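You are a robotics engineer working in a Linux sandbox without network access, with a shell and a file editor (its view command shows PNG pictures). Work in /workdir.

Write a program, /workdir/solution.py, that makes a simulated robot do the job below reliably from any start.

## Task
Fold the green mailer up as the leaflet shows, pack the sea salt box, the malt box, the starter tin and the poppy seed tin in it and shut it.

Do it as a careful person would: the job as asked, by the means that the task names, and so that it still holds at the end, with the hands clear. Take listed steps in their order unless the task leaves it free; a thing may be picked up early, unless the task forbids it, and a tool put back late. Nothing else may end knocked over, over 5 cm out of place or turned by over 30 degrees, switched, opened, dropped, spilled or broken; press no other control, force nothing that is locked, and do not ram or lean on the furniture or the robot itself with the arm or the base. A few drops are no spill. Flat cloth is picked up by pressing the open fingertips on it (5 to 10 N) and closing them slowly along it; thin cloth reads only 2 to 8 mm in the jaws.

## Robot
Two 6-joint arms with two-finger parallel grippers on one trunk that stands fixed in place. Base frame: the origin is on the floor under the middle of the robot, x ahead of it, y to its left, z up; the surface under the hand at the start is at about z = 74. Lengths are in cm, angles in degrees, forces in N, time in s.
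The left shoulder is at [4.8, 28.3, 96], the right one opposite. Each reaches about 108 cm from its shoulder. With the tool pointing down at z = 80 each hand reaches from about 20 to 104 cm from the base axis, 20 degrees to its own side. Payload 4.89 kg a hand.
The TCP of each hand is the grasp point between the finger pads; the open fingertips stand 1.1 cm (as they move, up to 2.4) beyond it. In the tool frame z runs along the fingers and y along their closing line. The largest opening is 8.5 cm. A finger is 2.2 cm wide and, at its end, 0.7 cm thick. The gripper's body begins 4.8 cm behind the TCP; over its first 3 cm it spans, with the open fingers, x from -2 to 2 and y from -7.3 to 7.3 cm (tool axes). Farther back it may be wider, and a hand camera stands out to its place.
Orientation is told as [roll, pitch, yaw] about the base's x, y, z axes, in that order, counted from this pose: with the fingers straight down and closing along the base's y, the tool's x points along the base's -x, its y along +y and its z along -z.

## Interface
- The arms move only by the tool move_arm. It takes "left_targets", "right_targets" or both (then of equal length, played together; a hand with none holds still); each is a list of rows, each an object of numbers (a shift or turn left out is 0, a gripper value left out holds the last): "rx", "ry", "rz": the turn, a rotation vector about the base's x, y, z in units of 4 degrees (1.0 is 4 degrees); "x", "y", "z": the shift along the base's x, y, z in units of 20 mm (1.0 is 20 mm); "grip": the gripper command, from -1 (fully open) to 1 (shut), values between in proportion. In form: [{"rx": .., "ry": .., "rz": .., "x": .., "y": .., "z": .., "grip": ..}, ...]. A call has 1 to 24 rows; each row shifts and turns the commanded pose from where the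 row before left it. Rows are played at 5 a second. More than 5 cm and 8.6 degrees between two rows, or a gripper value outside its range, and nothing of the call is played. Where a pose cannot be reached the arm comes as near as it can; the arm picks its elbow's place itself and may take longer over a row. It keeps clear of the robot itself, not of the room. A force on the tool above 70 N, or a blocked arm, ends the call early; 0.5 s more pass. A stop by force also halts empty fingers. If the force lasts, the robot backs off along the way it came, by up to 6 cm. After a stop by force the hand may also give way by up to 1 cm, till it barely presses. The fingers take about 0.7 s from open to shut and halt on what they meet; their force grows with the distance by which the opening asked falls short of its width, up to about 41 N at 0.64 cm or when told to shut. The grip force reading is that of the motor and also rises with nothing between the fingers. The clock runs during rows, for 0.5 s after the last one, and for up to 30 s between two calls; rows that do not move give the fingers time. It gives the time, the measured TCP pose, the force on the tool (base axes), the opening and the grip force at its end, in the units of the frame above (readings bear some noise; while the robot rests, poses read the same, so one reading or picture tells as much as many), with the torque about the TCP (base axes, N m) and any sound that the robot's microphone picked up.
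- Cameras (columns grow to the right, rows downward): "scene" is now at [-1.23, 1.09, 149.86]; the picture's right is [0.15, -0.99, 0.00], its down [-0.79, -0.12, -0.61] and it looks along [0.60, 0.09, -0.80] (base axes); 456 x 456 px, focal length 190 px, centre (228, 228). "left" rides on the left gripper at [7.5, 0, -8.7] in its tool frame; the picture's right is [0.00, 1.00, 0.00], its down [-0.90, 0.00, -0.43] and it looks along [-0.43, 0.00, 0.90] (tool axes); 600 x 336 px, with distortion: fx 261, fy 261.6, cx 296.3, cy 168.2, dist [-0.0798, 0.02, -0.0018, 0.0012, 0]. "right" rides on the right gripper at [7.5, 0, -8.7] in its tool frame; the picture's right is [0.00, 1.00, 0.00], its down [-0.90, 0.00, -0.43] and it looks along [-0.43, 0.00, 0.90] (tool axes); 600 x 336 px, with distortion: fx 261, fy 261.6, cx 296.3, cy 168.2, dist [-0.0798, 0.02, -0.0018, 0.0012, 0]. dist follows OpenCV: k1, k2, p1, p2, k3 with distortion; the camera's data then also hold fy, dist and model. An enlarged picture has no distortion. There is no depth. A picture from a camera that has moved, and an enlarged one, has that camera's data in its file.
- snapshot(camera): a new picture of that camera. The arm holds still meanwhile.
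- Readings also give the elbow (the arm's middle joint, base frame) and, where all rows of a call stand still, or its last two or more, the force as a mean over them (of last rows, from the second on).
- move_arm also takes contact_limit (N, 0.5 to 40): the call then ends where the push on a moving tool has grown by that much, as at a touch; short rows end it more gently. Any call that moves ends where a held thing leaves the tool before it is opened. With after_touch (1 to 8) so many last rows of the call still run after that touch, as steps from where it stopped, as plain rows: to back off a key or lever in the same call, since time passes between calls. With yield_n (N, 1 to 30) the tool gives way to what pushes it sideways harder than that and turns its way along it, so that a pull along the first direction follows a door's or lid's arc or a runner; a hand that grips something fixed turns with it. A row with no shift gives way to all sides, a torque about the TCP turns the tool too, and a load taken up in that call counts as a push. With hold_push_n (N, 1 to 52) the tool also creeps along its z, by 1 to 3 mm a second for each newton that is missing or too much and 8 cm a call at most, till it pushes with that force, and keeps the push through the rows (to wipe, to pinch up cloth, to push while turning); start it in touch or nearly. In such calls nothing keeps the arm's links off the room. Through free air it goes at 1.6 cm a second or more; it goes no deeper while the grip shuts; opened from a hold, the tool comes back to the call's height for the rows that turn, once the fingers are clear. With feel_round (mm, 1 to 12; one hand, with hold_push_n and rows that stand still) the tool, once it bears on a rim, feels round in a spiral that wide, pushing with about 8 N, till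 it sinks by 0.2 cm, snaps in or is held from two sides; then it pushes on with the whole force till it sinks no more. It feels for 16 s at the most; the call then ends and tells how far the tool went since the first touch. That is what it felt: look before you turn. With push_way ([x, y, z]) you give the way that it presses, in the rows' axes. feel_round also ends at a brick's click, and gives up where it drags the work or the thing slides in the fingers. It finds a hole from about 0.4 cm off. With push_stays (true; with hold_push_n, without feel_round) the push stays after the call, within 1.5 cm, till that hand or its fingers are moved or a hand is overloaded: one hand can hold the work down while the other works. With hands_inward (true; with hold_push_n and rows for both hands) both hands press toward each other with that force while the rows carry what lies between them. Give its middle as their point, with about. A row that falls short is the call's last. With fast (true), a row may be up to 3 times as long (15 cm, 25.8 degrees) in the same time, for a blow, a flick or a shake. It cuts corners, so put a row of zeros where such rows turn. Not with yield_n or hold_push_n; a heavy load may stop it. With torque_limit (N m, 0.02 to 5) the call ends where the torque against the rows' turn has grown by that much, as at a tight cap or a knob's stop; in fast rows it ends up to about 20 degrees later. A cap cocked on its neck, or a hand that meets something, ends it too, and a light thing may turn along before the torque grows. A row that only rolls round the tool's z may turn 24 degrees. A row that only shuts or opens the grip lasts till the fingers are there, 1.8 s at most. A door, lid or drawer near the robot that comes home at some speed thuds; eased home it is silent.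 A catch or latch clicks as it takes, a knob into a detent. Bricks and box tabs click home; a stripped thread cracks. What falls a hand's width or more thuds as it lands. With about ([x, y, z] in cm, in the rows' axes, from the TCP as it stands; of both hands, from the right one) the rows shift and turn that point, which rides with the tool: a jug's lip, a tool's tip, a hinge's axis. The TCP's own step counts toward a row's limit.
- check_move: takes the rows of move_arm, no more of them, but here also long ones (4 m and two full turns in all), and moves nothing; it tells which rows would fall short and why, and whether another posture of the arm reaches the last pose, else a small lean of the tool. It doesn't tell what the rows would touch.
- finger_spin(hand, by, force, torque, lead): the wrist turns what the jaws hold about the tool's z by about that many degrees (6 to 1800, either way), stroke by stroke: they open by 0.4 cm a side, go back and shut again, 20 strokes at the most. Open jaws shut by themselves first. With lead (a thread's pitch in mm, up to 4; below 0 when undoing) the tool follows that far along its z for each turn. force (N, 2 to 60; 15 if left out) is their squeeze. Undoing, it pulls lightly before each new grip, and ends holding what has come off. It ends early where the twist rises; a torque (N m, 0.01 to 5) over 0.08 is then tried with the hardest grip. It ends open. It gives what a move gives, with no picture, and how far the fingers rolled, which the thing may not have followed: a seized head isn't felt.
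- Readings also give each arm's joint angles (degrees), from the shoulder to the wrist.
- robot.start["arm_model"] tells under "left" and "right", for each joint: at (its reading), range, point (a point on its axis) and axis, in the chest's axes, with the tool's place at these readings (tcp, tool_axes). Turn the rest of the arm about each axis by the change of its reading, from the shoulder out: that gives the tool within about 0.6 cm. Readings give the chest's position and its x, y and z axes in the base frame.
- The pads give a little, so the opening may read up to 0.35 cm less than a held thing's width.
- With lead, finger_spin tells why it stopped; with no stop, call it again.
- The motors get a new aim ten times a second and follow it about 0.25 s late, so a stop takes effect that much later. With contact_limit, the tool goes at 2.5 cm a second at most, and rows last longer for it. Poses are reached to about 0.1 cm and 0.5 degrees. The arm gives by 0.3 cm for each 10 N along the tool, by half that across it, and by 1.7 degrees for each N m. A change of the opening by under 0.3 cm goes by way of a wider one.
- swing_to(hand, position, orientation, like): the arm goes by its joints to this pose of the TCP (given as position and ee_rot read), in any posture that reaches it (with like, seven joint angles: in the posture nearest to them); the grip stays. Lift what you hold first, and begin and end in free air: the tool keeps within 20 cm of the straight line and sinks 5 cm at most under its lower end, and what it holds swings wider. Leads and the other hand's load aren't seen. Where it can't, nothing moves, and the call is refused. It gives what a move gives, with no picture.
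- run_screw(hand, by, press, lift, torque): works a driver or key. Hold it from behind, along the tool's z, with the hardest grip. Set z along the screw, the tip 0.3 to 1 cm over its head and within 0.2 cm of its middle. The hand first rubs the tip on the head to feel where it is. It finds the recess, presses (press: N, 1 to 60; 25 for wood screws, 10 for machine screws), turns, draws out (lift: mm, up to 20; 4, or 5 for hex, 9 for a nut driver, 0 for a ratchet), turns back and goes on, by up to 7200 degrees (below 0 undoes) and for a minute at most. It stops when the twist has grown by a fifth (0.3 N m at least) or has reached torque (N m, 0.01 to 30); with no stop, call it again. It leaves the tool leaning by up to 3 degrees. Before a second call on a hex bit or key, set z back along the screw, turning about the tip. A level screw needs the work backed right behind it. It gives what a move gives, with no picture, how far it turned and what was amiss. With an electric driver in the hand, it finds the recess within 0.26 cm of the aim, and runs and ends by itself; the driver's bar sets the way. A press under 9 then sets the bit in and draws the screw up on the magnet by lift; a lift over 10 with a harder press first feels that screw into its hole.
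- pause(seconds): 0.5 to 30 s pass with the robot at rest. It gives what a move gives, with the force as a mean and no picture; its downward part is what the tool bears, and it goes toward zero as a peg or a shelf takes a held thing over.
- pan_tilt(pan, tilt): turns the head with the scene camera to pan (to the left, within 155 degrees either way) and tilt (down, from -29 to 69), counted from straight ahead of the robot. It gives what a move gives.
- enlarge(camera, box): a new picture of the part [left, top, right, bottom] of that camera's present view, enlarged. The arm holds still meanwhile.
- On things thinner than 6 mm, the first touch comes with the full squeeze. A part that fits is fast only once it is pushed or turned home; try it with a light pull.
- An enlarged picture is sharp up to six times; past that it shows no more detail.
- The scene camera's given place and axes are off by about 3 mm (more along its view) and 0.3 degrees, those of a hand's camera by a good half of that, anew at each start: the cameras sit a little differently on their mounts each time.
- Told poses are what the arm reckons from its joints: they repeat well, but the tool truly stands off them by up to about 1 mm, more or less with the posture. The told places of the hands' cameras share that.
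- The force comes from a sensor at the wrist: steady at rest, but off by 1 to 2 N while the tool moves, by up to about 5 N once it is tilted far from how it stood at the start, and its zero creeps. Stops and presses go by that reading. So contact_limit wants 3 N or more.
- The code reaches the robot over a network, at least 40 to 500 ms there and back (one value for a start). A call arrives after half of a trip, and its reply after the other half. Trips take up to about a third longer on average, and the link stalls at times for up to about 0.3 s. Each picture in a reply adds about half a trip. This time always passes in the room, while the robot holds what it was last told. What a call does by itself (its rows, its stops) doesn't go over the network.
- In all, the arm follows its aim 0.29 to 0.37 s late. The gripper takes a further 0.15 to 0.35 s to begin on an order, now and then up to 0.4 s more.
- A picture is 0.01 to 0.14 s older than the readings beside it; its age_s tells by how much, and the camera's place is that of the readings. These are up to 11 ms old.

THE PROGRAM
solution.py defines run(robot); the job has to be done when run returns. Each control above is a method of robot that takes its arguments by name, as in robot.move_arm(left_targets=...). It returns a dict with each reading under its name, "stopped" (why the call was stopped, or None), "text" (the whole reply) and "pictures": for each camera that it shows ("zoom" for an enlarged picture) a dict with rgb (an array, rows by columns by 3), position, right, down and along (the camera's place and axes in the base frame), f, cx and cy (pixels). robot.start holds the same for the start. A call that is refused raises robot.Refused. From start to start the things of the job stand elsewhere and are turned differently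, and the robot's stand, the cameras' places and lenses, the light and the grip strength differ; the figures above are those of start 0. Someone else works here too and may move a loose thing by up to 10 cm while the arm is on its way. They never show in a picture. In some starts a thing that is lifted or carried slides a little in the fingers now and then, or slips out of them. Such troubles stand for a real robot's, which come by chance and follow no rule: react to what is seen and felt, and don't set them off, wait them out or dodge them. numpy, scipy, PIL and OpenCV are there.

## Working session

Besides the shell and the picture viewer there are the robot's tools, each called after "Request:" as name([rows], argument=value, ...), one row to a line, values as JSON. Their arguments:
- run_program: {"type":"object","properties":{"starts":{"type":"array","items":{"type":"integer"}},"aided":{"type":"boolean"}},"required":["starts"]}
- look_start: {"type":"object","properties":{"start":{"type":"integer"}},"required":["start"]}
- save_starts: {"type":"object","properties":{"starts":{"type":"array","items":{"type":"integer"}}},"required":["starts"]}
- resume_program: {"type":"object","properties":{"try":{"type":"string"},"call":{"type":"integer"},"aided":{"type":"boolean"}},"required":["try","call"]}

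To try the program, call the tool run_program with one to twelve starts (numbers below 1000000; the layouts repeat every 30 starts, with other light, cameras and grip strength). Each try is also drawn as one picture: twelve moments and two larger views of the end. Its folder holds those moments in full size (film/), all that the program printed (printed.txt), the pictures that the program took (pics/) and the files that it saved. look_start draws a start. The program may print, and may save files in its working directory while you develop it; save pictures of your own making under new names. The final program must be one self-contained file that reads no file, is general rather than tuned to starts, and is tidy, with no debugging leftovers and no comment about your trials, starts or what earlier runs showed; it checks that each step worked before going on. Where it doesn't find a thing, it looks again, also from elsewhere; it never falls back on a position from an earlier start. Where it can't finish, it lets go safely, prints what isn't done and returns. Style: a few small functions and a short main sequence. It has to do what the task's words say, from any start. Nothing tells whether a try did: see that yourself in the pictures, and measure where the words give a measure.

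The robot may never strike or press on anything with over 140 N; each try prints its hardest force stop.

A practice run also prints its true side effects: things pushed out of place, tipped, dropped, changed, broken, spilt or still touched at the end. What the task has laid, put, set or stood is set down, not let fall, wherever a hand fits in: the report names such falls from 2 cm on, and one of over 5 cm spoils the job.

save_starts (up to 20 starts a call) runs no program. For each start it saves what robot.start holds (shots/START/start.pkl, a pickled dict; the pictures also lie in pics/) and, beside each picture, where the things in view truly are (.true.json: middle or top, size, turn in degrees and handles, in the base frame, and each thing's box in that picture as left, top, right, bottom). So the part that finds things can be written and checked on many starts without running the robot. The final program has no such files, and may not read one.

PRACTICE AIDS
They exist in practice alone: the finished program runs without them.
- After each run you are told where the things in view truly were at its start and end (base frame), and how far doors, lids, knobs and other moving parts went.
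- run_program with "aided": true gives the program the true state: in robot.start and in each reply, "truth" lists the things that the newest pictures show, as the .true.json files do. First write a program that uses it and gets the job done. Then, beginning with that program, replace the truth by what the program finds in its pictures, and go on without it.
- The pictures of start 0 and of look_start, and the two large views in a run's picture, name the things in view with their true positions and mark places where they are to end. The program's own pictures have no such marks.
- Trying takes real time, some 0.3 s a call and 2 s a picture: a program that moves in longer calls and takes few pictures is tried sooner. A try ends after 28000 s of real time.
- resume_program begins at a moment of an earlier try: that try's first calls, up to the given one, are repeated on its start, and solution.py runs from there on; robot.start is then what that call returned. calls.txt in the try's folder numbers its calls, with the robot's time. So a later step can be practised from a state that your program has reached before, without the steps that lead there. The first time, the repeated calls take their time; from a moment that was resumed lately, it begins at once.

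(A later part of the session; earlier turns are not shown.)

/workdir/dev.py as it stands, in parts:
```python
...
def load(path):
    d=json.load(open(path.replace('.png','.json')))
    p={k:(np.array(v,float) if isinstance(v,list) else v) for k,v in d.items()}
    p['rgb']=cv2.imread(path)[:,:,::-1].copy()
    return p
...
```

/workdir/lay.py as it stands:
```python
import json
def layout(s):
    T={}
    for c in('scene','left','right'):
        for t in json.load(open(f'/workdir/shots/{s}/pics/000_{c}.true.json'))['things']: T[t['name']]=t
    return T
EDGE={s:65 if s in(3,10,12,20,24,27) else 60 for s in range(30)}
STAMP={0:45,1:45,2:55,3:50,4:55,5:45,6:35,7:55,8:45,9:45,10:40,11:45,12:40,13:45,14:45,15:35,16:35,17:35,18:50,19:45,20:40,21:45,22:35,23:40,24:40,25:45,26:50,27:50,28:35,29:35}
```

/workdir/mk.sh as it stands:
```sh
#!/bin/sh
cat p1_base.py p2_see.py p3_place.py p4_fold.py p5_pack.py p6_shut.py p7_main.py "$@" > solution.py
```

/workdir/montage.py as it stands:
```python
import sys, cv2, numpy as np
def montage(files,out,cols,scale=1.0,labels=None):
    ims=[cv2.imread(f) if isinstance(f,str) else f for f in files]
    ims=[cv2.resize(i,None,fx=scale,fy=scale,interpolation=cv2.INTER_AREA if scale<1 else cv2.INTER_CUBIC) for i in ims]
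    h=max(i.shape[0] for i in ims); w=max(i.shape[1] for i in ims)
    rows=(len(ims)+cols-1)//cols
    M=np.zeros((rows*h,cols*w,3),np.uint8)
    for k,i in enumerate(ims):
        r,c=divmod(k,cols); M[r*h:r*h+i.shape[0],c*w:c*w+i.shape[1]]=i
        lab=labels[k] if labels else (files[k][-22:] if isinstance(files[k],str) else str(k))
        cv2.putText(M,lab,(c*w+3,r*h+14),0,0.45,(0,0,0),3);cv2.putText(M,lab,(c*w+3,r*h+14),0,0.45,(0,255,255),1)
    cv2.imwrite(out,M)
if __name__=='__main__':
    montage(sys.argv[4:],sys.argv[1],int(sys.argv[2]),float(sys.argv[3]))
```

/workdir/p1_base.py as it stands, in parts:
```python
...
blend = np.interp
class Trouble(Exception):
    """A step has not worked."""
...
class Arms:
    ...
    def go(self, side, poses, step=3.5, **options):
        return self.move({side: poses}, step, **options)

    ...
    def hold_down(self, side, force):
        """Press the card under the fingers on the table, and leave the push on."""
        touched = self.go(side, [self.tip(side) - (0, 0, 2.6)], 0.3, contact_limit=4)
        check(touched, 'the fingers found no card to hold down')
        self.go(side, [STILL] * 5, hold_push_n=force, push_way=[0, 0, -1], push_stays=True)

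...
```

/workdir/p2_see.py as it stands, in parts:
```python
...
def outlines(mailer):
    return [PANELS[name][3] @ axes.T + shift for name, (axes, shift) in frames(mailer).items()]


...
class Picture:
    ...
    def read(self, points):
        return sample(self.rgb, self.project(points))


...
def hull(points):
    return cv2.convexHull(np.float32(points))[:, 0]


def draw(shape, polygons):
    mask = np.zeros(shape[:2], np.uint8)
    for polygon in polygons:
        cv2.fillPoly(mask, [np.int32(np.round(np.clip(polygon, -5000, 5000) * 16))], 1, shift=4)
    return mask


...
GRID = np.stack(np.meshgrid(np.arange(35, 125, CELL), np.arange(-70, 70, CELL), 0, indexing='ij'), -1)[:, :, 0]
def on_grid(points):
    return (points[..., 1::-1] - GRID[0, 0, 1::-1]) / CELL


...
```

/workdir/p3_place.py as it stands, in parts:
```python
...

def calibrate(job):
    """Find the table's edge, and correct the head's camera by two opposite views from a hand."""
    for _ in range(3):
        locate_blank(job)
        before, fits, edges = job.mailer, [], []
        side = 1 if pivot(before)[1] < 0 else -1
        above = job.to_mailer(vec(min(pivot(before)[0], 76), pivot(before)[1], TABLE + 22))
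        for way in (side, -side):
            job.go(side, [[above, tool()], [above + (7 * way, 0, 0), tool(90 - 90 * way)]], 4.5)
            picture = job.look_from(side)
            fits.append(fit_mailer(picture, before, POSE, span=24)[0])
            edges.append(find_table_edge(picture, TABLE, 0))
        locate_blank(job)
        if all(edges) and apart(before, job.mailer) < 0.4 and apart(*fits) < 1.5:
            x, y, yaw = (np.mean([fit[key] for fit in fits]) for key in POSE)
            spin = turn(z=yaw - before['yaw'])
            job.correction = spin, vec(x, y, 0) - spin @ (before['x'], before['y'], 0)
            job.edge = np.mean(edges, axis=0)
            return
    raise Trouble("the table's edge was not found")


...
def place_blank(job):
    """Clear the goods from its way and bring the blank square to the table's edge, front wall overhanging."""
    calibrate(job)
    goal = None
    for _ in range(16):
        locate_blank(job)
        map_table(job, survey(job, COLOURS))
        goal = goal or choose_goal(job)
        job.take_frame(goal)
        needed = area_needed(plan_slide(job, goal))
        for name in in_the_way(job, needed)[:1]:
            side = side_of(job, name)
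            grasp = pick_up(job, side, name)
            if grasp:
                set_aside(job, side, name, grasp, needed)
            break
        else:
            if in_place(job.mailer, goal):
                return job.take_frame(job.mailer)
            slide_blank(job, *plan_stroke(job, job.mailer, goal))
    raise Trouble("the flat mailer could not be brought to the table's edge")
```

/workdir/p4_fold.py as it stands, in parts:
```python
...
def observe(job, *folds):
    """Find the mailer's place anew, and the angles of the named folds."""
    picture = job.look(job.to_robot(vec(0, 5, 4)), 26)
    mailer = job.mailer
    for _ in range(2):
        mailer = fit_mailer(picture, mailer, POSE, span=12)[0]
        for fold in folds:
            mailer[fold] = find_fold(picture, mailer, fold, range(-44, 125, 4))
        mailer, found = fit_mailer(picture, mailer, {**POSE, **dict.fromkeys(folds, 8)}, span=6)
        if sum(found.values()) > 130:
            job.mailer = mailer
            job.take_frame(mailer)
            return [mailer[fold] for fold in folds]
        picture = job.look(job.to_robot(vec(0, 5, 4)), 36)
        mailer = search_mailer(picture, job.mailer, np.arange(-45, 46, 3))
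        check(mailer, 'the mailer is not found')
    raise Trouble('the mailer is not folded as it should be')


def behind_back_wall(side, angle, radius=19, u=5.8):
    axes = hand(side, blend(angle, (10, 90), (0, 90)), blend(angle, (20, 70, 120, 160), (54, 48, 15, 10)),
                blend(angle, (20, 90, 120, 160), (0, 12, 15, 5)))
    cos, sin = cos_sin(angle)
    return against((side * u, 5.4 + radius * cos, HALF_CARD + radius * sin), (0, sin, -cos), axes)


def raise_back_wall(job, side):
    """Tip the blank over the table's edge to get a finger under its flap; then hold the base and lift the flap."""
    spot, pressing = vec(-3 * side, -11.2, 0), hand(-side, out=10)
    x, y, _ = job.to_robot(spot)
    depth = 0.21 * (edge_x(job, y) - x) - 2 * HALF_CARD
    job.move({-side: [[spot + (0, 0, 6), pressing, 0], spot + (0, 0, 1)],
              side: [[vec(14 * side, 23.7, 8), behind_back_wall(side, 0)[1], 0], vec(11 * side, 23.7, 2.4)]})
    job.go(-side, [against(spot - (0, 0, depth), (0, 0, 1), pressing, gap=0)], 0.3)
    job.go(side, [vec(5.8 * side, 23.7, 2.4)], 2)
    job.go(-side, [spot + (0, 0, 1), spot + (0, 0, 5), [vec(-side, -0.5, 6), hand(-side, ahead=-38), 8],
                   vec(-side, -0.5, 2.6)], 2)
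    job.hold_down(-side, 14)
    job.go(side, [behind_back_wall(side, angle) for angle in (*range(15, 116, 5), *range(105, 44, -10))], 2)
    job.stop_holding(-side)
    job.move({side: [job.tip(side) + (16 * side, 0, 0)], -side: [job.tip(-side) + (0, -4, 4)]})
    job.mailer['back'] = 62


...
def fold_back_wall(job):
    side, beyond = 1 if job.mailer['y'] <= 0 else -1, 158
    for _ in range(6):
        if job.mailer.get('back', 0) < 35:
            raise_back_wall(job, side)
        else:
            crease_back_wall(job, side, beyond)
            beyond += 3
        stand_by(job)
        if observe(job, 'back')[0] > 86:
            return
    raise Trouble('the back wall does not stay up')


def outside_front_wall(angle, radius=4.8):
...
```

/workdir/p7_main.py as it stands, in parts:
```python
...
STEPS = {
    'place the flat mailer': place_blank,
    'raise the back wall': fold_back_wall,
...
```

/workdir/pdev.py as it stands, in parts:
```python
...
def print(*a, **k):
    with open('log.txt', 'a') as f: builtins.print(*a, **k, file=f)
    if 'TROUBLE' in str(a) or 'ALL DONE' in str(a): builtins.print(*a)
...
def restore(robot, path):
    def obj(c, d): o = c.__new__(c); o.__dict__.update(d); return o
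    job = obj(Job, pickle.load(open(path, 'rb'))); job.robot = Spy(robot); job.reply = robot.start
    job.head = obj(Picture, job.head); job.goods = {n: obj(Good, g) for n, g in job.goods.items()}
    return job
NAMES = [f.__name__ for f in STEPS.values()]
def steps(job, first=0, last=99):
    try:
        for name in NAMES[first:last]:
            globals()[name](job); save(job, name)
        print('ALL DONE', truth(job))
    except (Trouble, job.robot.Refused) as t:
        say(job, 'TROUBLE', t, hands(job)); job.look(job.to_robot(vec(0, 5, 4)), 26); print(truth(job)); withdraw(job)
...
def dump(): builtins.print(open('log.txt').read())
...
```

Request:
resume_program(try="066_start6", call=104, aided=true)

```text
start 6: the program ran to its end; ended at 427 s after 79 calls; force stops 0; side effects: none; picture: runs/072_start6/film.png
truly, at the start (base frame, cm): green mailer middle [76.6, -12.7, 74.1], turned -56.0 degrees; sea salt box middle [72.1, 14.5, 74.9], turned 76.0 degrees; green mailer inside top [76.9, -12.5, 74.3], turned -56.0 degrees; malt box middle [100.1, -34.4, 74.9], turned 43.0 degrees; starter tin middle [85.0, 14.9, 74.9], turned 38.0 degrees; poppy seed tin middle [76.3, -41.1, 74.9], turned 7.0 degrees; green mailer left inner wall middle [66.0, 3.2, 74.1], turned to 0.0 degrees (shut 90.0, open 0.0); green mailer left wall top middle [67.8, 0.4, 74.1], turned to 0.0 degrees (shut 90.0, open 0.0); green mailer left outer wall middle [69.7, -2.4, 74.1], turned to -0.0 degrees (shut 90.0, open 0.0); green mailer left front ear middle [63.3, -7.8, 74.1], turned to -0.0 degrees (shut 90.0, open 0.0); green mailer left back ear middle [77.2, 1.4, 74.1], turned to 0.0 degrees (shut 90.0, open 0.0); blue handle middle [70.9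, 36.0, 77.0], turned 0.0 degrees; green mailer left lid wing middle [84.7, 5.3, 74.1], turned to 0.0 degrees (shut 90.0, open 0.0); red handle middle [80.9, 35.0, 77.0], turned 0.0 degrees; green mailer front wall middle [69.6, -17.4, 74.1], turned to 0.0 degrees (shut 90.0, open 0.0); yellow handle middle [69.9, 44.5, 77.0], turned 0.0 degrees
truly, at the end (base frame, cm): green mailer middle [71.8, -8.3, 74.1], turned -88.0 degrees; sea salt box middle [71.9, 23.5, 74.9], turned 0.0 degrees; green mailer inside top [72.2, -8.3, 74.3], turned -88.0 degrees; malt box middle [100.1, -34.4, 74.9], turned 43.0 degrees; starter tin middle [85.0, 14.9, 74.9], turned 38.0 degrees; poppy seed tin middle [76.3, -41.1, 74.9], turned 7.0 degrees; green mailer right lid wing middle [77.3, -18.6, 85.5], turned to 1.0 degrees (shut 90.0, open 0.0); green mailer left lid wing middle [76.7, 2.2, 85.5], turned to 1.2 degrees (shut 90.0, open 0.0); green mailer left wall top middle [71.6, 0.7, 80.3], turned to 80.6 degrees (shut 90.0, open 0.0); green mailer right wall top middle [72.1, -17.4, 80.3], turned to 82.4 degrees (shut 90.0, open 0.0); green mailer left front ear middle [68.5, 0.6, 77.1], turned to 89.5 degrees (shut 90.0, open 0.0); green mailer right front ear middle [69.0, -17.4, 77.1], turned to 89.5 degrees (shut 90.0, open 0.0); blue handle middle [70.9, 36.0, 77.0], turned 0.0 degrees; green mailer left outer wall middle [71.6, 1.0, 77.2], turned to 89.6 degrees (shut 90.0, open 0.0); green mailer right outer wall middle [72.1, -17.7, 77.2], turned to 89.6 degrees (shut 90.0, open 0.0); green mailer left inner wall middle [71.6, 0.3, 77.4], turned to 98.6 degrees (shut 90.0, open 0.0)
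truly, parts that move: green mailer left inner wall turns from 90 (shut) to 0 (open) degrees: 0 at the start, 0 to 109 on the way, 98.6 at the end; green mailer left wall top turns from 90 (shut) to 0 (open) degrees: 0 at the start, -0.5 to 98.9 on the way, 80.6 at the end; green mailer left outer wall turns from 90 (shut) to 0 (open) degrees: -0 at the start, -0 to 90.3 on the way, 89.6 at the end; green mailer left front ear turns from 90 (shut) to 0 (open) degrees: -0 at the start, -0 to 165.2 on the way, 89.5 at the end; green mailer left back ear turns from 90 (shut) to 0 (open) degrees: 0 at the start, -35.1 to 159.5 on the way, 89.5 at the end; green mailer left lid wing turns from 90 (shut) to 0 (open) degrees: 0 at the start, 0 to 7.3 on the way, 1.2 at the end; green mailer front wall turns from 90 (shut) to 0 (open) degrees: 0 at the start, 0 to 90.1 on the way, 89.4 at the end; green mailer right front ear turns from 90 (shut) to 0 (open) degrees: 0 at the start, 0 to 167.3 on the way, 89.5 at the end
ALL DONE err [0.01 0.13] -0.3 | BW=90 FW=89 LBE=90 LFE=90 LIW=99 LOW=90 LWT=81 RBE=90 RFE=90 RIW=97 ROW=90 RWT=82
241s #5 observe [71.7 -8.3 -88.6] e[-0.1 0.0]-1 back=80/80 LBE=96/84
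254s #10 observe [71.7 -8.3 -88.4] e[-0.1 -0.0]-0 back=80/80 LFE=80/87
263s #13 letgo l[-4.9 -5.4 3.6] F[0 -1 -0] w0.3 r[4.7 -5.4 3.7] F[-2 1 2] w0.3
270s #17 observe [71.8 -8.3 -88.3] e[-0.1 0.0]-0
270s #17 SAVED hand-1
284s #22 observe [71.8 -8.3 -88.6] e[-0.1 0.0]-1 back=79/78 RBE=84/84
296s #27 observe [71.8 -8.3 -88.6] e[-0.1 0.0]-1 back=80/80 RFE=80/88
316s #35 observe [71.7 -8.3 -89.2] e[0.0 -0.1]-0 back=-45/91 RO=96/90
330s #40 observe [71.8 -8.3 -88.6] e[-0.1 0.0]-1 back=91/91 RO=95/90
   stop: stopped in row 24 (right hand): the held thing left the tool
342s #43 letgo l[-5.0 -5.5 3.6] F[2 2 -0] w0.3 r[9.0 0.0 1.3] F[-1 -1 7] w0.9
348s #47 roll_side_wall True err [0.04 0.04] -0.6 | BW=90 FW=89 LBE=83 LFE=86 RBE=90 RFE=90 RIW=101 ROW=90 RWT=77
355s #50 press_wall_top clicks 2
364s #53 letgo l[-5.0 -5.5 3.6] F[1 3 1] w0.3 r[5.0 -5.4 3.6] F[-1 -3 0] w0.3
370s #57 observe [72.1 -8.4 -88.6] e[0.1 0.2]0
370s #57 SAVED hand1
392s #65 observe [71.9 -8.4 -88.2] e[-0.0 0.1]-0 back=91/91 LO=88/89
405s #68 letgo l[-9.0 0.1 1.3] F[-0 -0 10] w0.9 r[4.9 -5.5 3.5] F[-0 2 0] w0.3
412s #72 roll_side_wall True err [0.07 0.06] -0.2 | BW=90 FW=89 LBE=90 LFE=90 LIW=102 LOW=90 LWT=77 RBE=90 RFE=90 RIW=97 ROW=90 RWT=82
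418s #75 press_wall_top clicks 2
418s #75 letgo l[-8.9 -0.5 8.9] F[0 1 -0] w0.0 r[4.9 -5.5 3.5] F[-0 0 -0] w0.3
426s #79 observe [71.9 -8.3 -88.3] e[0.0 0.1]-0 back=91/90 front=88/89 LO=88/90 RO=89/90
426s #79 SAVED fold_side_walls
ALL DONE err [0.01 0.13] -0.3 | BW=90 FW=89 LBE=90 LFE=90 LIW=99 LOW=90 LWT=81 RBE=90 RFE=90 RIW=97 ROW=90 RWT=82
```

```bash
cd /workdir && ls runs/072_start6/pics | head -50; sed -n 130,145p runs/072_start6/calls.txt | cut -c1-150
```

```text
135_zoom.json
135_zoom.png
141_zoom.json
141_zoom.png
146_zoom.json
146_zoom.png
154_zoom.json
154_zoom.png
160_zoom.json
160_zoom.png
166_zoom.json
166_zoom.png
175_zoom.json
175_zoom.png
181_zoom.json
181_zoom.png
189_zoom.json
189_zoom.png
200_zoom.json
200_zoom.png
209_zoom.json
209_zoom.png
216_zoom.json
216_zoom.png
224_zoom.json
224_zoom.png
130 296.3 s move_arm
131 296.6 s enlarge
132 299.8 s move_arm
133 302.2 s move_arm
134 305.0 s move_arm
135 306.8 s move_arm
136 309.2 s move_arm
137 311.0 s move_arm
138 316.0 s move_arm
139 316.4 s enlarge
140 320.0 s move_arm
141 322.4 s move_arm
142 325.2 s move_arm
143 330.2 s move_arm
144 330.5 s enlarge
145 336.8 s move_arm
```

View /workdir/runs/072_start6/pics/166_zoom.png

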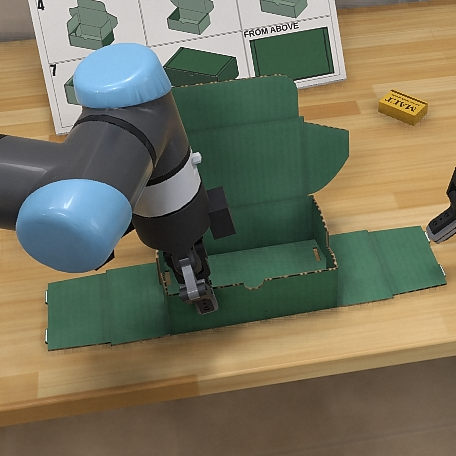

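View /workdir/runs/072_start6/pics/175_zoom.png

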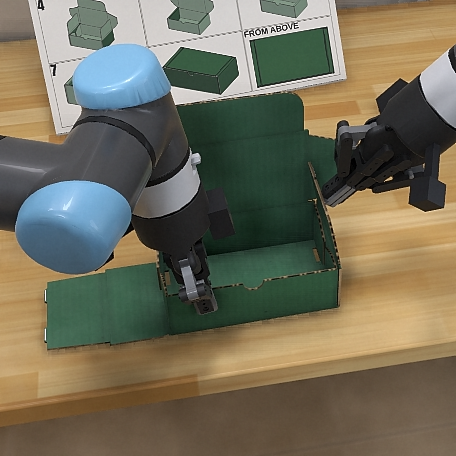

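```bash
cd /workdir && python3 - <<'E'
s=open('p4_fold.py').read()
s=s.replace("range(-44, 125, 4))","range(-44 if 'ear' in fold[0] else 0, 125, 4))")
s=s.replace("""blend(angle, (20, 70, 120, 160), (54, 48, 15, 10)),
                blend(angle, (20, 90, 120, 160), (0, 12, 15, 5)))""","""blend(angle, (20, 70, 120, 160), (60, 48, 15, 10)),
                blend(angle, (20, 90, 120, 160), (-4, 12, 15, 5)))""")
s=s.replace("""    job.hold_down(-side, 14)
    job.go(side, [behind_back_wall(side, angle) for angle in (*range(15, 116, 5), *range(105, 44, -10))], 2)
""","""    job.hold_down(-side, 14)
    job.mailer['back'] = 12
    observe(job, 'back')
    job.go(side, [behind_back_wall(side, angle) for angle in (*range(15, 116, 5), *range(105, 44, -10))], 2)
""")
s=s.replace("""        if observe(job, 'back')[0] > 86:
            return
    raise Trouble('the back wall does not stay up')""","""        if observe(job, 'back')[0] > 86:
            return
        if job.mailer['back'] < 8:
            place_blank(job)
    raise Trouble('the back wall does not stay up')""")
open('p4_fold.py','w').write(s)
s=open('p3_place.py').read()
s=s.replace("""    calibrate(job)
    goal = None
""","""    goal = None
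""")
open('p3_place.py','w').write(s)
s=open('p7_main.py').read()
s=s.replace("""    'place the flat mailer': place_blank,""","""    "find the mailer and the table's edge": calibrate,
    'place the flat mailer': place_blank,""")
open('p7_main.py','w').write(s)
s=open('pdev.py').read()
s=s.replace("""def steps(job, first=0, last=99):
    try:
        for name in NAMES[first:last]:""","""def steps(job, first='calibrate', last='shut_lid'):
    try:
        for name in NAMES[NAMES.index(first):NAMES.index(last) + 1]:""")
open('pdev.py','w').write(s)
E
cat > main.py <<'E'
def run(robot):
    job=restore(robot,'/workdir/runs/066_start3/job_place_blank.pkl')
    steps(job,'fold_back_wall','fold_front_wall'); dump()
E
./mk.sh pdev.py main.py
```

```text
(no output)
```

Request:
resume_program(try="066_start3", call=124, aided=true)

```text
start 3: the program ran to its end; ended at 349 s after 45 calls; force stops 0; side effects: kit box front is still touched; picture: runs/073_start3/film.png
truly, at the start (base frame, cm): green mailer middle [84.8, 6.6, 74.1], turned 107.0 degrees; sea salt box middle [81.3, 36.2, 74.9], turned -132.0 degrees; green mailer inside top [84.4, 6.4, 74.3], turned 107.0 degrees; malt box middle [81.0, -30.3, 74.9], turned -109.0 degrees; starter tin middle [99.5, 38.4, 74.9], turned 44.0 degrees; poppy seed tin middle [80.5, -20.4, 74.9], turned -87.0 degrees; green mailer tuck flap middle [61.2, -0.6, 74.1], turned to -0.0 degrees (shut 90.0, open 0.0); green mailer right lid wing middle [65.7, 11.7, 74.1], turned to 0.0 degrees (shut 90.0, open 0.0); green mailer right inner wall middle [79.3, 24.8, 74.1], turned to 0.0 degrees (shut 90.0, open 0.0); green mailer right back ear middle [73.6, 15.0, 74.1], turned to 0.0 degrees (shut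 90.0, open 0.0); green mailer left lid wing middle [71.8, -8.3, 74.1], turned to 0.0 degrees (shut 90.0, open 0.0); green mailer right wall top middle [80.2, 21.7, 74.1], turned to 0.0 degrees (shut 90.0, open 0.0); blue handle middle [75.9, 51.0, 77.0], turned 0.0 degrees; green mailer lid middle [68.8, 1.7, 74.1], turned to -0.0 degrees (shut 90.0, open 0.0); green mailer right outer wall middle [81.2, 18.4, 74.1], turned to -0.0 degrees (shut 90.0, open 0.0); green mailer left back ear middle [80.2, -6.7, 74.1], turned to 0.0 degrees (shut 90.0, open 0.0)
truly, at the end (base frame, cm): green mailer middle [76.5, 0.0, 74.1], turned -91.0 degrees; green mailer inside top [76.9, 0.0, 74.3], turned -91.0 degrees; malt box middle [81.0, -30.3, 74.9], turned -109.0 degrees; poppy seed tin middle [70.7, -30.0, 74.9], turned -86.0 degrees; green mailer front wall middle [71.1, 0.1, 77.2], turned to 89.6 degrees (shut 90.0, open 0.0); green mailer right front ear middle [70.9, -11.2, 77.1], turned to 0.1 degrees (shut 90.0, open 0.0); green mailer right outer wall middle [76.3, -12.4, 74.2], turned to 0.1 degrees (shut 90.0, open 0.0); green mailer back wall middle [81.9, -0.1, 77.2], turned to 89.3 degrees (shut 90.0, open 0.0); green mailer right wall top middle [76.2, -15.8, 74.2], turned to -0.6 degrees (shut 90.0, open 0.0); green mailer right lid wing middle [81.8, -10.5, 85.5], turned to 0.0 degrees (shut 90.0, open 0.0); green mailer lid middle [82.0, -0.1, 85.5], turned to 0.9 degrees (shut 90.0, open 0.0); green mailer right back ear middle [83.0, -11.1, 77.0], turned to -32.3 degrees (shut 90.0, open 0.0); green mailer right inner wall middle [76.2, -19.1, 74.2], turned to 0.5 degrees (shut 90.0, open 0.0); green mailer left front ear middle [71.3, 11.5, 77.1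], turned to 0.0 degrees (shut 90.0, open 0.0); green mailer left inner wall middle [76.9, 19.1, 74.2], turned to -0.0 degrees (shut 90.0, open 0.0); green mailer left wall top middle [76.8, 15.8, 74.2], turned to 0.0 degrees (shut 90.0, open 0.0)
truly, parts that move: green mailer tuck flap turns from 90 (shut) to 0 (open) degrees: -0 at the start, -0 to 2 on the way, 1.3 at the end; green mailer right lid wing turns from 90 (shut) to 0 (open) degrees: 0 at the start, 0 to 0 on the way, 0 at the end; green mailer right inner wall turns from 90 (shut) to 0 (open) degrees: 0 at the start, 0 to 0.6 on the way, 0.5 at the end; green mailer right back ear turns from 90 (shut) to 0 (open) degrees: 0 at the start, -65.4 to 0 on the way, -32.3 at the end; green mailer left lid wing turns from 90 (shut) to 0 (open) degrees: 0 at the start, 0 to 0 on the way, 0 at the end; green mailer right wall top turns from 90 (shut) to 0 (open) degrees: 0 at the start, -0.6 to 0.1 on the way, -0.6 at the end; green mailer lid turns from 90 (shut) to 0 (open) degrees: -0 at the start, -0 to 7.1 on the way, 0.9 at the end; green mailer right outer wall turns from 90 (shut) to 0 (open) degrees: -0 at the start, -0 to 0.1 on the way, 0.1 at the end
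ALL DONE err [0.06 -0.02] 0.2 | BW=89 FW=90 LBE=-32 RBE=-32
260s #7 observe [71.5 0.3 -91.3] e[0.0 -0.2]-0 back=16/10
   stop: stopped in row 2 (right hand): the held thing left the tool
276s #14 observe [71.6 0.2 -91.5] e[0.0 -0.1]0 back=49/46
   stop: stopped in row 2 (right hand): the held thing left the tool
319s #32 observe [71.5 0.2 -91.1] e[-0.0 -0.1]-0 back=94/93
319s #32 SAVED fold_back_wall
348s #44 observe [76.4 -0.1 -90.8] e[0.1 -0.1]0 front=87/90
348s #45 observe [76.5 -0.1 -90.8] e[0.1 -0.0]0
348s #45 SAVED fold_front_wall
ALL DONE err [0.06 -0.02] 0.2 | BW=89 FW=90 LBE=-32 RBE=-32
```

```bash
cd /workdir && cat runs/066_start1/log.txt | cut -c1-260; python3 lay.py 2>&1 | head -40
```

```text
22s #11 calibrate edge [59.90 0.00] corr [-0.20 0.22 0.00]
24s #15 choose_goal [66.9 4.0 -90.0] from [76.1 1.6 -56.2] err [0.15 0.07] -0.2 | malt[98 -18]m0.10 e[-0.0 -0.1] popp[76 -29]m0.20 e[0.4 -0.2] sea [85 37]m0.07 e[0.3 -0.2] star[75 37]m0.16 e[0.5 -0.1]
48s #25 slide_blank [-8 22 14 -6] from [76.1 1.6 -56.2] to [68.5 4.0 -90.0] l[-10.3 24.8 0.3] F[1 -0 0] w0.0 r[16.2 -5.6 0.1] F[-0 -1 1] w0.0 None
70s #38 slide_blank [-14 6 14 6] from [69.3 3.7 -88.7] to [66.9 4.0 -90.0] l[-15.7 7.7 0.2] F[0 -1 -0] w0.0 r[15.6 7.6 0.2] F[0 -1 1] w0.0 None
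74s #42 place_blank [66.9 4.0 -90.3] err [0.05 0.02] -0.3 | 
74s #42 SAVED place_blank
   stop: stopped in row 2 (right hand): the held thing left the tool; the commanded pose is now the measured one
105s #55 observe [66.6 3.6 -93.9] e[-0.1 0.0]0 back=42/46
   stop: stopped in row 2 (right hand): the held thing left the tool; the commanded pose is now the measured one
147s #73 observe [66.5 3.5 -93.5] e[-0.0 0.0]-1 back=95/93
147s #73 SAVED fold_back_wall
177s #85 observe [71.4 2.9 -93.6] e[0.1 -0.0]0 front=90/90
177s #86 observe [71.5 2.8 -93.7] e[0.2 0.0]0
177s #86 SAVED fold_front_wall
192s #91 observe [71.5 2.8 -93.7] e[0.2 0.0]0 back=81/80 LBE=76/77
203s #96 observe [71.5 2.8 -93.7] e[0.2 0.0]0 back=82/82 LFE=104/79
217s #103 observe [71.7 3.1 -93.6] e[-0.1 -0.0]-1
230s #108 observe [71.8 3.1 -93.6] e[-0.1 0.1]-1 back=82/81 RBE=75/76
241s #113 observe [71.7 3.1 -93.6] e[-0.1 0.0]-1 back=84/83 RFE=96/79
   stop: stopped in row 24 (right hand): the held thing left the tool; the commanded pose is now the measured one
279s #129 press_wall_top True clicks 2
288s #135 observe [71.8 3.1 -94.0] e[-0.0 0.0]0
317s #147 press_wall_top True clicks 2
322s #151 observe [72.0 3.1 -94.2] e[-0.0 0.2]-0 back=87/86 LO=90/90 RO=90/90
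322s #151 SAVED fold_side_walls
322s #152 observe [72.0 3.1 -94.2] e[-0.0 0.2]-0
339s #167 pick_up [-125.8 8.0 3.8] w3.79 sea [84 37]m0.12 e[0.0 -0.1]
339s #167 choose_slot [-2.8 0.4 0.3]
351s #172 put_down True [-2.8 0.4 0.9]
355s #176 find_in_tray [-2.7 0.6 1.2] m0.14 e[0.2 -0.2 0.0]
358s #178 observe [72.0 3.1 -94.2] e[0.0 0.2]-0
365s #184 TROUBLE the malt box lies where it cannot be gripped l[-27.0 -8.1 14.0] F[0 0 -1] w0.0 r[20.6 24.7 9.1] F[1 -1 1] w6.0
err [0.01 0.20] -0.2 | BW=86 FW=86 LBE=89 LFE=89 LIW=97 LOW=90 LWT=82 RBE=89 RFE=89 RIW=98 ROW=90 RWT=81
```

```bash
cd /workdir && cat lay.py | head -30; ls shots | tr '\n' ' '; python3 - <<'E'
import json,glob,os
for s in range(30):
    fs=glob.glob(f'shots/{s}/pics/*scene*.true.json')+glob.glob(f'shots/{s}/*scene*.true.json')
    if not fs: print(s,'none'); continue
    d=json.load(open(fs[0]))
    items=d if isinstance(d,list) else d.get('things',d)
    o=[]
    for t in items:
        n=t['name']
        if n=='green mailer' or n.endswith('box') or n.endswith('tin'):
            c=t['centre']; o.append(f"{n[:4]}({c[0]:.0f},{c[1]:.0f},{t.get('yaw',0):.0f})")
    print(s,' '.join(o))
E
```

```text
import json
def layout(s):
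    T={}
    for c in('scene','left','right'):
        for t in json.load(open(f'/workdir/shots/{s}/pics/000_{c}.true.json'))['things']: T[t['name']]=t
    return T
EDGE={s:65 if s in(3,10,12,20,24,27) else 60 for s in range(30)}
STAMP={0:45,1:45,2:55,3:50,4:55,5:45,6:35,7:55,8:45,9:45,10:40,11:45,12:40,13:45,14:45,15:35,16:35,17:35,18:50,19:45,20:40,21:45,22:35,23:40,24:40,25:45,26:50,27:50,28:35,29:35}
0 1 10 11 12 13 14 15 16 17 18 19 2 20 21 22 23 24 25 26 27 28 29 3 4 5 6 7 8 9 0 gree(77,-3,-37) sea (69,24,-160) malt(68,-30,172) star(86,28,69) popp(83,-29,25)
1 gree(76,2,-56) sea (84,37,141) malt(98,-18,30) star(75,37,115) popp(76,-28,123)
2 gree(73,5,-79) sea (74,38,98) malt(90,-14,-1) star(101,27,-136) popp(94,-24,23)
3 gree(85,7,107) sea (81,36,-132) malt(81,-30,-109) star(100,38,44) popp(80,-20,-87)
4 gree(76,7,-95) sea (95,35,-99) malt(68,-25,-175) star(71,38,126) popp(84,-14,-163)
5 gree(76,2,-75) sea (84,36,-171) malt(96,-16,5) star(87,26,-40) popp(68,-27,114)
6 gree(77,-13,-56) sea (72,14,76) malt(100,-34,43) star(85,15,38) popp(76,-41,7)
7 gree(78,11,-117) sea (91,44,-17) malt(67,-20,90) star(77,36,-172) popp(77,-15,115)
8 gree(80,-4,-169) sea (74,33,-142) malt(66,-22,-44) star(66,34,65) popp(67,-31,-8)
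9 gree(73,6,-61) sea (90,36,-110) malt(90,-38,-147) star(73,37,60) popp(75,-20,-71)
10 gree(86,7,125) sea (94,28,15) malt(96,-39,-29) star(77,34,-53) popp(82,-43,-77)
11 gree(74,-1,-119) sea (86,24,169) malt(76,-31,50) star(70,34,122) popp(84,-29,-99)
12 gree(76,-7,-73) sea (90,32,-17) malt(93,-23,-101) star(86,21,146) popp(104,-22,45)
13 gree(73,-1,-92) sea (98,17,-87) malt(95,-21,-102) star(74,34,20) popp(79,-27,-51)
14 gree(73,4,-96) sea (74,35,-72) malt(74,-25,-93) star(82,35,154) popp(86,-33,165)
15 gree(75,-11,-111) sea (86,19,160) malt(73,-38,157) star(69,27,-33) popp(101,-38,55)
16 gree(74,-6,-101) sea (95,11,-88) malt(69,-40,-65) star(92,27,-77) popp(92,-35,49)
17 gree(72,-8,-62) sea (85,21,119) malt(98,-27,-133) star(73,24,-1) popp(74,-36,-15)
18 gree(77,4,-57) sea (73,33,118) malt(68,-15,101) star(78,43,-97) popp(75,-26,162)
19 gree(72,3,-94) sea (84,29,42) malt(65,-25,-3) star(76,33,174) popp(87,-34,-67)
20 gree(76,-6,-115) sea (72,31,-129) malt(87,-36,171) star(90,23,129) popp(101,-34,5)
21 gree(86,-5,73) sea (75,26,34) malt(88,-38,120) star(87,38,79) popp(72,-32,-73)
22 gree(72,-9,-97) sea (85,26,-107) malt(89,-40,-107) star(94,11,95) popp(69,-42,11)
23 gree(74,-1,-115) sea (80,26,60) malt(76,-28,155) star(91,23,-154) popp(86,-37,104)
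24 gree(87,3,71) sea (87,33,88) malt(75,-23,-82) star(70,32,13) popp(89,-35,128)
25 gree(72,-3,-113) sea (88,25,89) malt(95,-38,83) star(71,30,-55) popp(68,-36,-37)
26 gree(76,-5,-45) sea (73,17,142) malt(69,-31,-175) star(67,43,-42) popp(82,-35,-63)
27 gree(82,7,58) sea (85,31,159) malt(91,-29,-41) star(79,39,97) popp(76,-28,124)
28 gree(74,-6,-97) sea (76,23,-135) malt(67,-32,-148) star(66,19,-141) popp(83,-36,76)
29 gree(72,-2,-108) sea (84,25,-82) malt(86,-37,107) star(66,22,131) popp(76,-37,-77)
```

```bash
cd /workdir && cat kin.py | head -70; cat t7.py | head -40; tail -12 runs/066_start1/calls.txt; ls runs/066_start1/pics | tail
```

```text
import pickle,numpy as np
from yl import *
S=pickle.load(open('/workdir/shots/13/start.pkl','rb'))
class Arm:
    def __init__(s,h,S=S):
        m=S['arm_model'][h]; I=[0,1,3,4,5,6]
        s.at=np.array(m['at'])[I]; s.rng=np.array(m['range'])[I]; s.pt=np.array(m['point'])[I]+(0,0,96); s.ax=np.array(m['axis'])[I]
        s.p=np.array(m['tcp'])+(0,0,96); s.R=np.array(m['tool_axes']).T; s.q=s.at.copy()
    def fk(s,q):
        R=np.eye(3); t=np.zeros(3); P=[]; A=[]
        for p,a,d in zip(s.pt,s.ax,q-s.at):
            P.append(R@p+t); A.append(R@a); r=rot(a,d); t=R@(p-r@p)+t; R=R@r
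        return R@s.p+t,R@s.R,np.array(P),np.array(A)
    def ik(s,p,R):
        q=s.q.copy()
        for i in range(60):
            x,Q,P,A=s.fk(q); e=np.r_[p-x,np.radians(rvec(R@Q.T))*30]
            if np.linalg.norm(e)<0.01: break
            J=np.c_[np.cross(A,x-P),A*30].T
            d=np.degrees(J.T@np.linalg.solve(J@J.T+0.5*np.eye(6),e)); q=np.clip(q+d*min(1,10/abs(d).max()),*s.rng.T)
        s.q=q; s.P=P
        return np.linalg.norm(e)
class Mock:
    """dry run: kinematics only"""
    class Refused(Exception): pass
    def __init__(s):
        s.arm={h:Arm(h) for h in HANDS}; s.cmd={h:(a.p.copy(),a.R.copy()) for h,a in s.arm.items()}; s.w={h:8.5 for h in HANDS}; s.log={h:[] for h in HANDS}; s.start=s.reply(); s.hook=None
    def reply(s):
        r={'stopped':None,'text':'','clock':0}
        for h,(p,R) in s.cmd.items(): r.update({h+'_position':p,h+'_ee_rot':Rot.from_matrix(R@R0.T).as_euler('xyz',degrees=True),h+'_width':s.w[h],h+'_wrist_force':[0,0,0]})
        return r
    def move_arm(s,**kw):
        n=len(kw.get('left_targets') or kw.get('right_targets'))
        for i in range(n):
            for h in HANDS:
                if h+'_targets' not in kw: continue
                r=kw[h+'_targets'][i]; p,R=s.cmd[h]; d=2*vec(*[r.get(k,0) for k in 'xyz']); w=4*vec(*[r.get('r'+k,0) for k in 'xyz'])
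                assert np.linalg.norm(d)<=5 and np.linalg.norm(w)<=8.6,(d,w)
                if 'contact_limit' in kw: d=d*0.5
                s.cmd[h]=(p+d,rmat(w)@R)
                if 'grip' in r: s.w[h]=(1-r['grip'])*4.25
                e=s.arm[h].ik(*s.cmd[h]); s.log[h].append((e,*s.arm[h].q))
            if s.hook: s.hook()
        r=s.reply()
        if 'contact_limit' in kw: r['stopped']='as much as was asked'
        return r
    def pause(s,**kw): return s.reply()
    def report(s,tag):
        o=[]
        for h in HANDS:
            L=np.array(s.log[h]); s.log[h]=[]
            if not len(L): continue
            q=L[:,1:]; rng=s.arm[h].rng; w=[]
            if L[:,0].max()>0.1: w.append(f'ERR {L[:,0].max():.1f}')
            if q[:,2].min()<30: w.append(f'elbow {q[:,2].min():.0f}')
            if abs(q[:,4]).min()<25 or abs(q[:,4]).max()>155: w.append(f'j5 {q[:,4].min():.0f}..{q[:,4].max():.0f}')
            for j in (0,1,3,5):
                if (q[:,j]-rng[j,0]).min()<10 or (rng[j,1]-q[:,j]).min()<10: w.append(f'j{j} {q[:,j].min():.0f}..{q[:,j].max():.0f}')
            if w: o.append(h+': '+' '.join(w))
        if o: print(tag,o)
def dry(x,y=0,yaw=-90):
    m=Mock(); b=Bot(m); b.o=vec(x,y,74); b.M=rot('z',yaw)
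    b.look=lambda tag,*a,**k:m.report(f'x={x} y={y} {tag}'); b.st=lambda tag,*a:m.report(f'x={x} y={y} {tag}')
    return m,b
import kin
exec(''.join(open(f).read() for f in ('p1_base.py','p2_see.py','p3_place.py','p4_fold.py')))
def margin(side,y,yaw,lean,ahead,u):
    arm=kin.Arm(HAND[side]); A=turn(z=yaw)
    for x in np.arange(64,82,0.25):
        R=A@hand(side,0,lean,ahead); p=vec(x,y,74)+A@vec(side*u,23.7,2.4)-R[:,2]*2.39
        if x==64:
            for k in range(4): arm.ik(p,R)
        if arm.ik(p,R)>0.1: return f'{x-72.25:5.1f}/{j5:3.0f}'
        j5=arm.q[4]
    return '  9+'
for lean,ahead in ((54,0),(60,0),(60,-4),(65,-4)):
    print(lean,ahead)
    for y in (0,-3,-6,-10):
        print('  ',y,[margin(1,y,yaw,lean,ahead,5.8) for yaw in (-95,-90,-85)])
178 357.9 s enlarge
179 358.2 s enlarge
180 358.4 s enlarge
181 358.6 s check_move
182 363.8 s move_arm
183 365.0 s move_arm
184 365.2 s snapshot
185 365.4 s enlarge
186 367.2 s move_arm
187 369.2 s move_arm
188 370.7 s move_arm
189 373.1 s move_arm
213_zoom.json
213_zoom.png
214_zoom.json
214_zoom.png
215_zoom.json
215_zoom.png
219_right.json
219_right.png
220_zoom.json
220_zoom.png
```

```bash
cd /workdir && python3 montage.py /tmp/m.png 3 1 runs/066_start1/pics/215_zoom.png runs/066_start1/pics/219_right.png runs/066_start1/pics/220_zoom.png
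```

```text
(no output)
```

View /tmp/m.png

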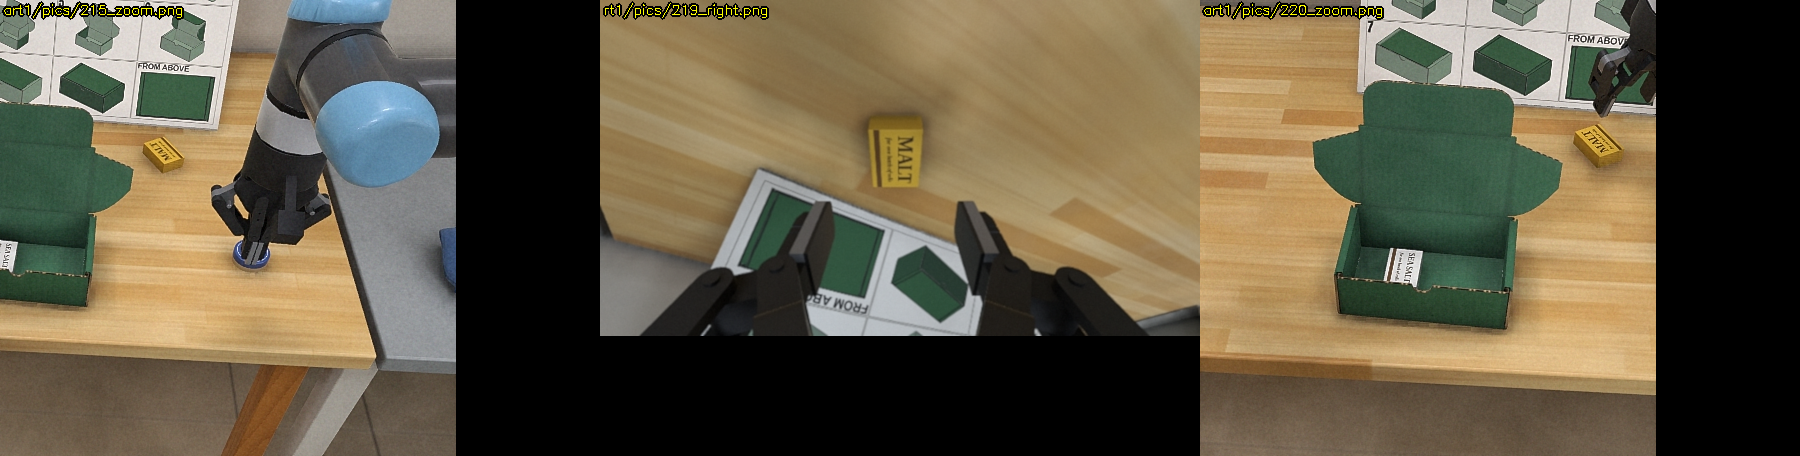

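```bash
cd /workdir && cat > t8.py <<'E'
exec(''.join(open(f).read() for f in ('p1_base.py','p2_see.py','p3_place.py','p4_fold.py','p5_pack.py','p6_shut.py','p7_main.py','pdev.py')))
import sys
class R: start=None; Refused=Exception
job=restore(R,sys.argv[1])
im=np.zeros((*GRID.shape[:2],3),np.uint8); im[job.bare]=(120,120,120); im[job.tall]=(0,0,255)
for g in job.goods.values(): im[draw(GRID.shape,[hull(on_grid(g.corners))])>0]=(0,255,255)
im[draw(GRID.shape,[on_grid(c) for c in outlines(job.mailer)])>0]=(0,160,0)
cv2.imwrite('/tmp/m.png',cv2.resize(im[::-1,::-1],None,fx=3,fy=3,interpolation=0))
E
python3 t8.py runs/066_start1/job_fold_side_walls.pkl
```

```text
(no output)
```

View /tmp/m.png

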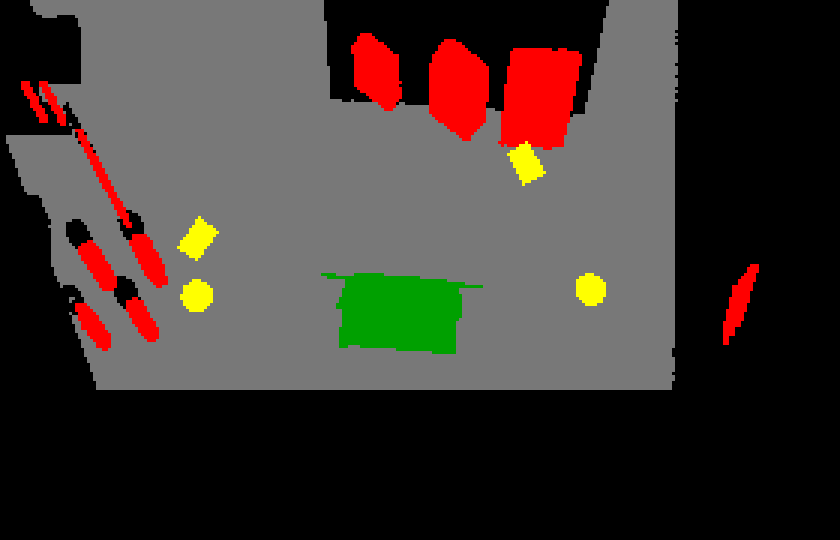

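```bash
cd /workdir && python3 - <<'E'
from lay import *
import collections
c=collections.Counter()
for s in range(30):
    T=layout(s)
    c.update(n for n in T if 'mailer' not in n)
print(c)
for s in range(30):
    T=layout(s)
    print(s,[ (n[:5],round(t['centre'][0]),round(t['centre'][1])) for n,t in T.items() if 'handle' in n or 'leaf' in n])
E
ls runs/066_start1/pics | head -20
```

```text
Counter({'sea salt box': 30, 'malt box': 30, 'starter tin': 30, 'poppy seed tin': 30, 'blue handle': 24, 'red handle': 13, 'yellow handle': 11, 'green handle': 7, 'carrying post': 4, 'blue t-shirt': 3, 'small stand': 1})
0 [('blue ', 71, 46), ('red h', 81, 45)]
1 [('blue ', 71, 46)]
2 [('blue ', 71, 56), ('red h', 81, 55)]
3 [('blue ', 76, 51)]
4 [('blue ', 71, 56), ('red h', 81, 55), ('yello', 70, 64)]
5 [('blue ', 71, 46), ('red h', 81, 45), ('yello', 70, 54), ('green', 80, 54)]
6 [('blue ', 71, 36), ('red h', 81, 35), ('yello', 70, 44)]
7 [('blue ', 71, 56)]
8 [('blue ', 71, 46)]
9 [('blue ', 71, 46), ('red h', 81, 45), ('yello', 70, 54), ('green', 80, 54)]
10 [('blue ', 76, 41)]
11 []
12 []
13 []
14 [('blue ', 71, 46), ('red h', 81, 45)]
15 []
16 [('blue ', 71, 36), ('yello', 70, 44)]
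17 [('blue ', 71, 36), ('yello', 70, 44), ('red h', 81, 35), ('green', 80, 44)]
18 [('blue ', 71, 51)]
19 [('blue ', 71, 46), ('red h', 81, 45), ('yello', 70, 54), ('green', 80, 54)]
20 [('blue ', 76, 41), ('red h', 86, 40), ('yello', 75, 50), ('green', 85, 48)]
21 [('blue ', 71, 46), ('red h', 81, 45)]
22 [('blue ', 71, 36)]
23 [('blue ', 71, 41)]
24 [('blue ', 76, 41), ('red h', 86, 40), ('yello', 75, 50), ('green', 85, 48)]
25 [('blue ', 71, 46)]
26 [('blue ', 71, 51), ('red h', 81, 50), ('yello', 70, 60), ('green', 80, 58)]
27 [('blue ', 76, 51), ('yello', 75, 60)]
28 []
29 []
000_left.json
000_left.png
000_right.json
000_right.png
000_scene.json
000_scene.png
001_scene.json
001_scene.png
003_zoom.json
003_zoom.png
007_left.json
007_left.png
011_left.json
011_left.png
014_zoom.json
014_zoom.png
016_zoom.json
016_zoom.png
017_zoom.json
017_zoom.png
```

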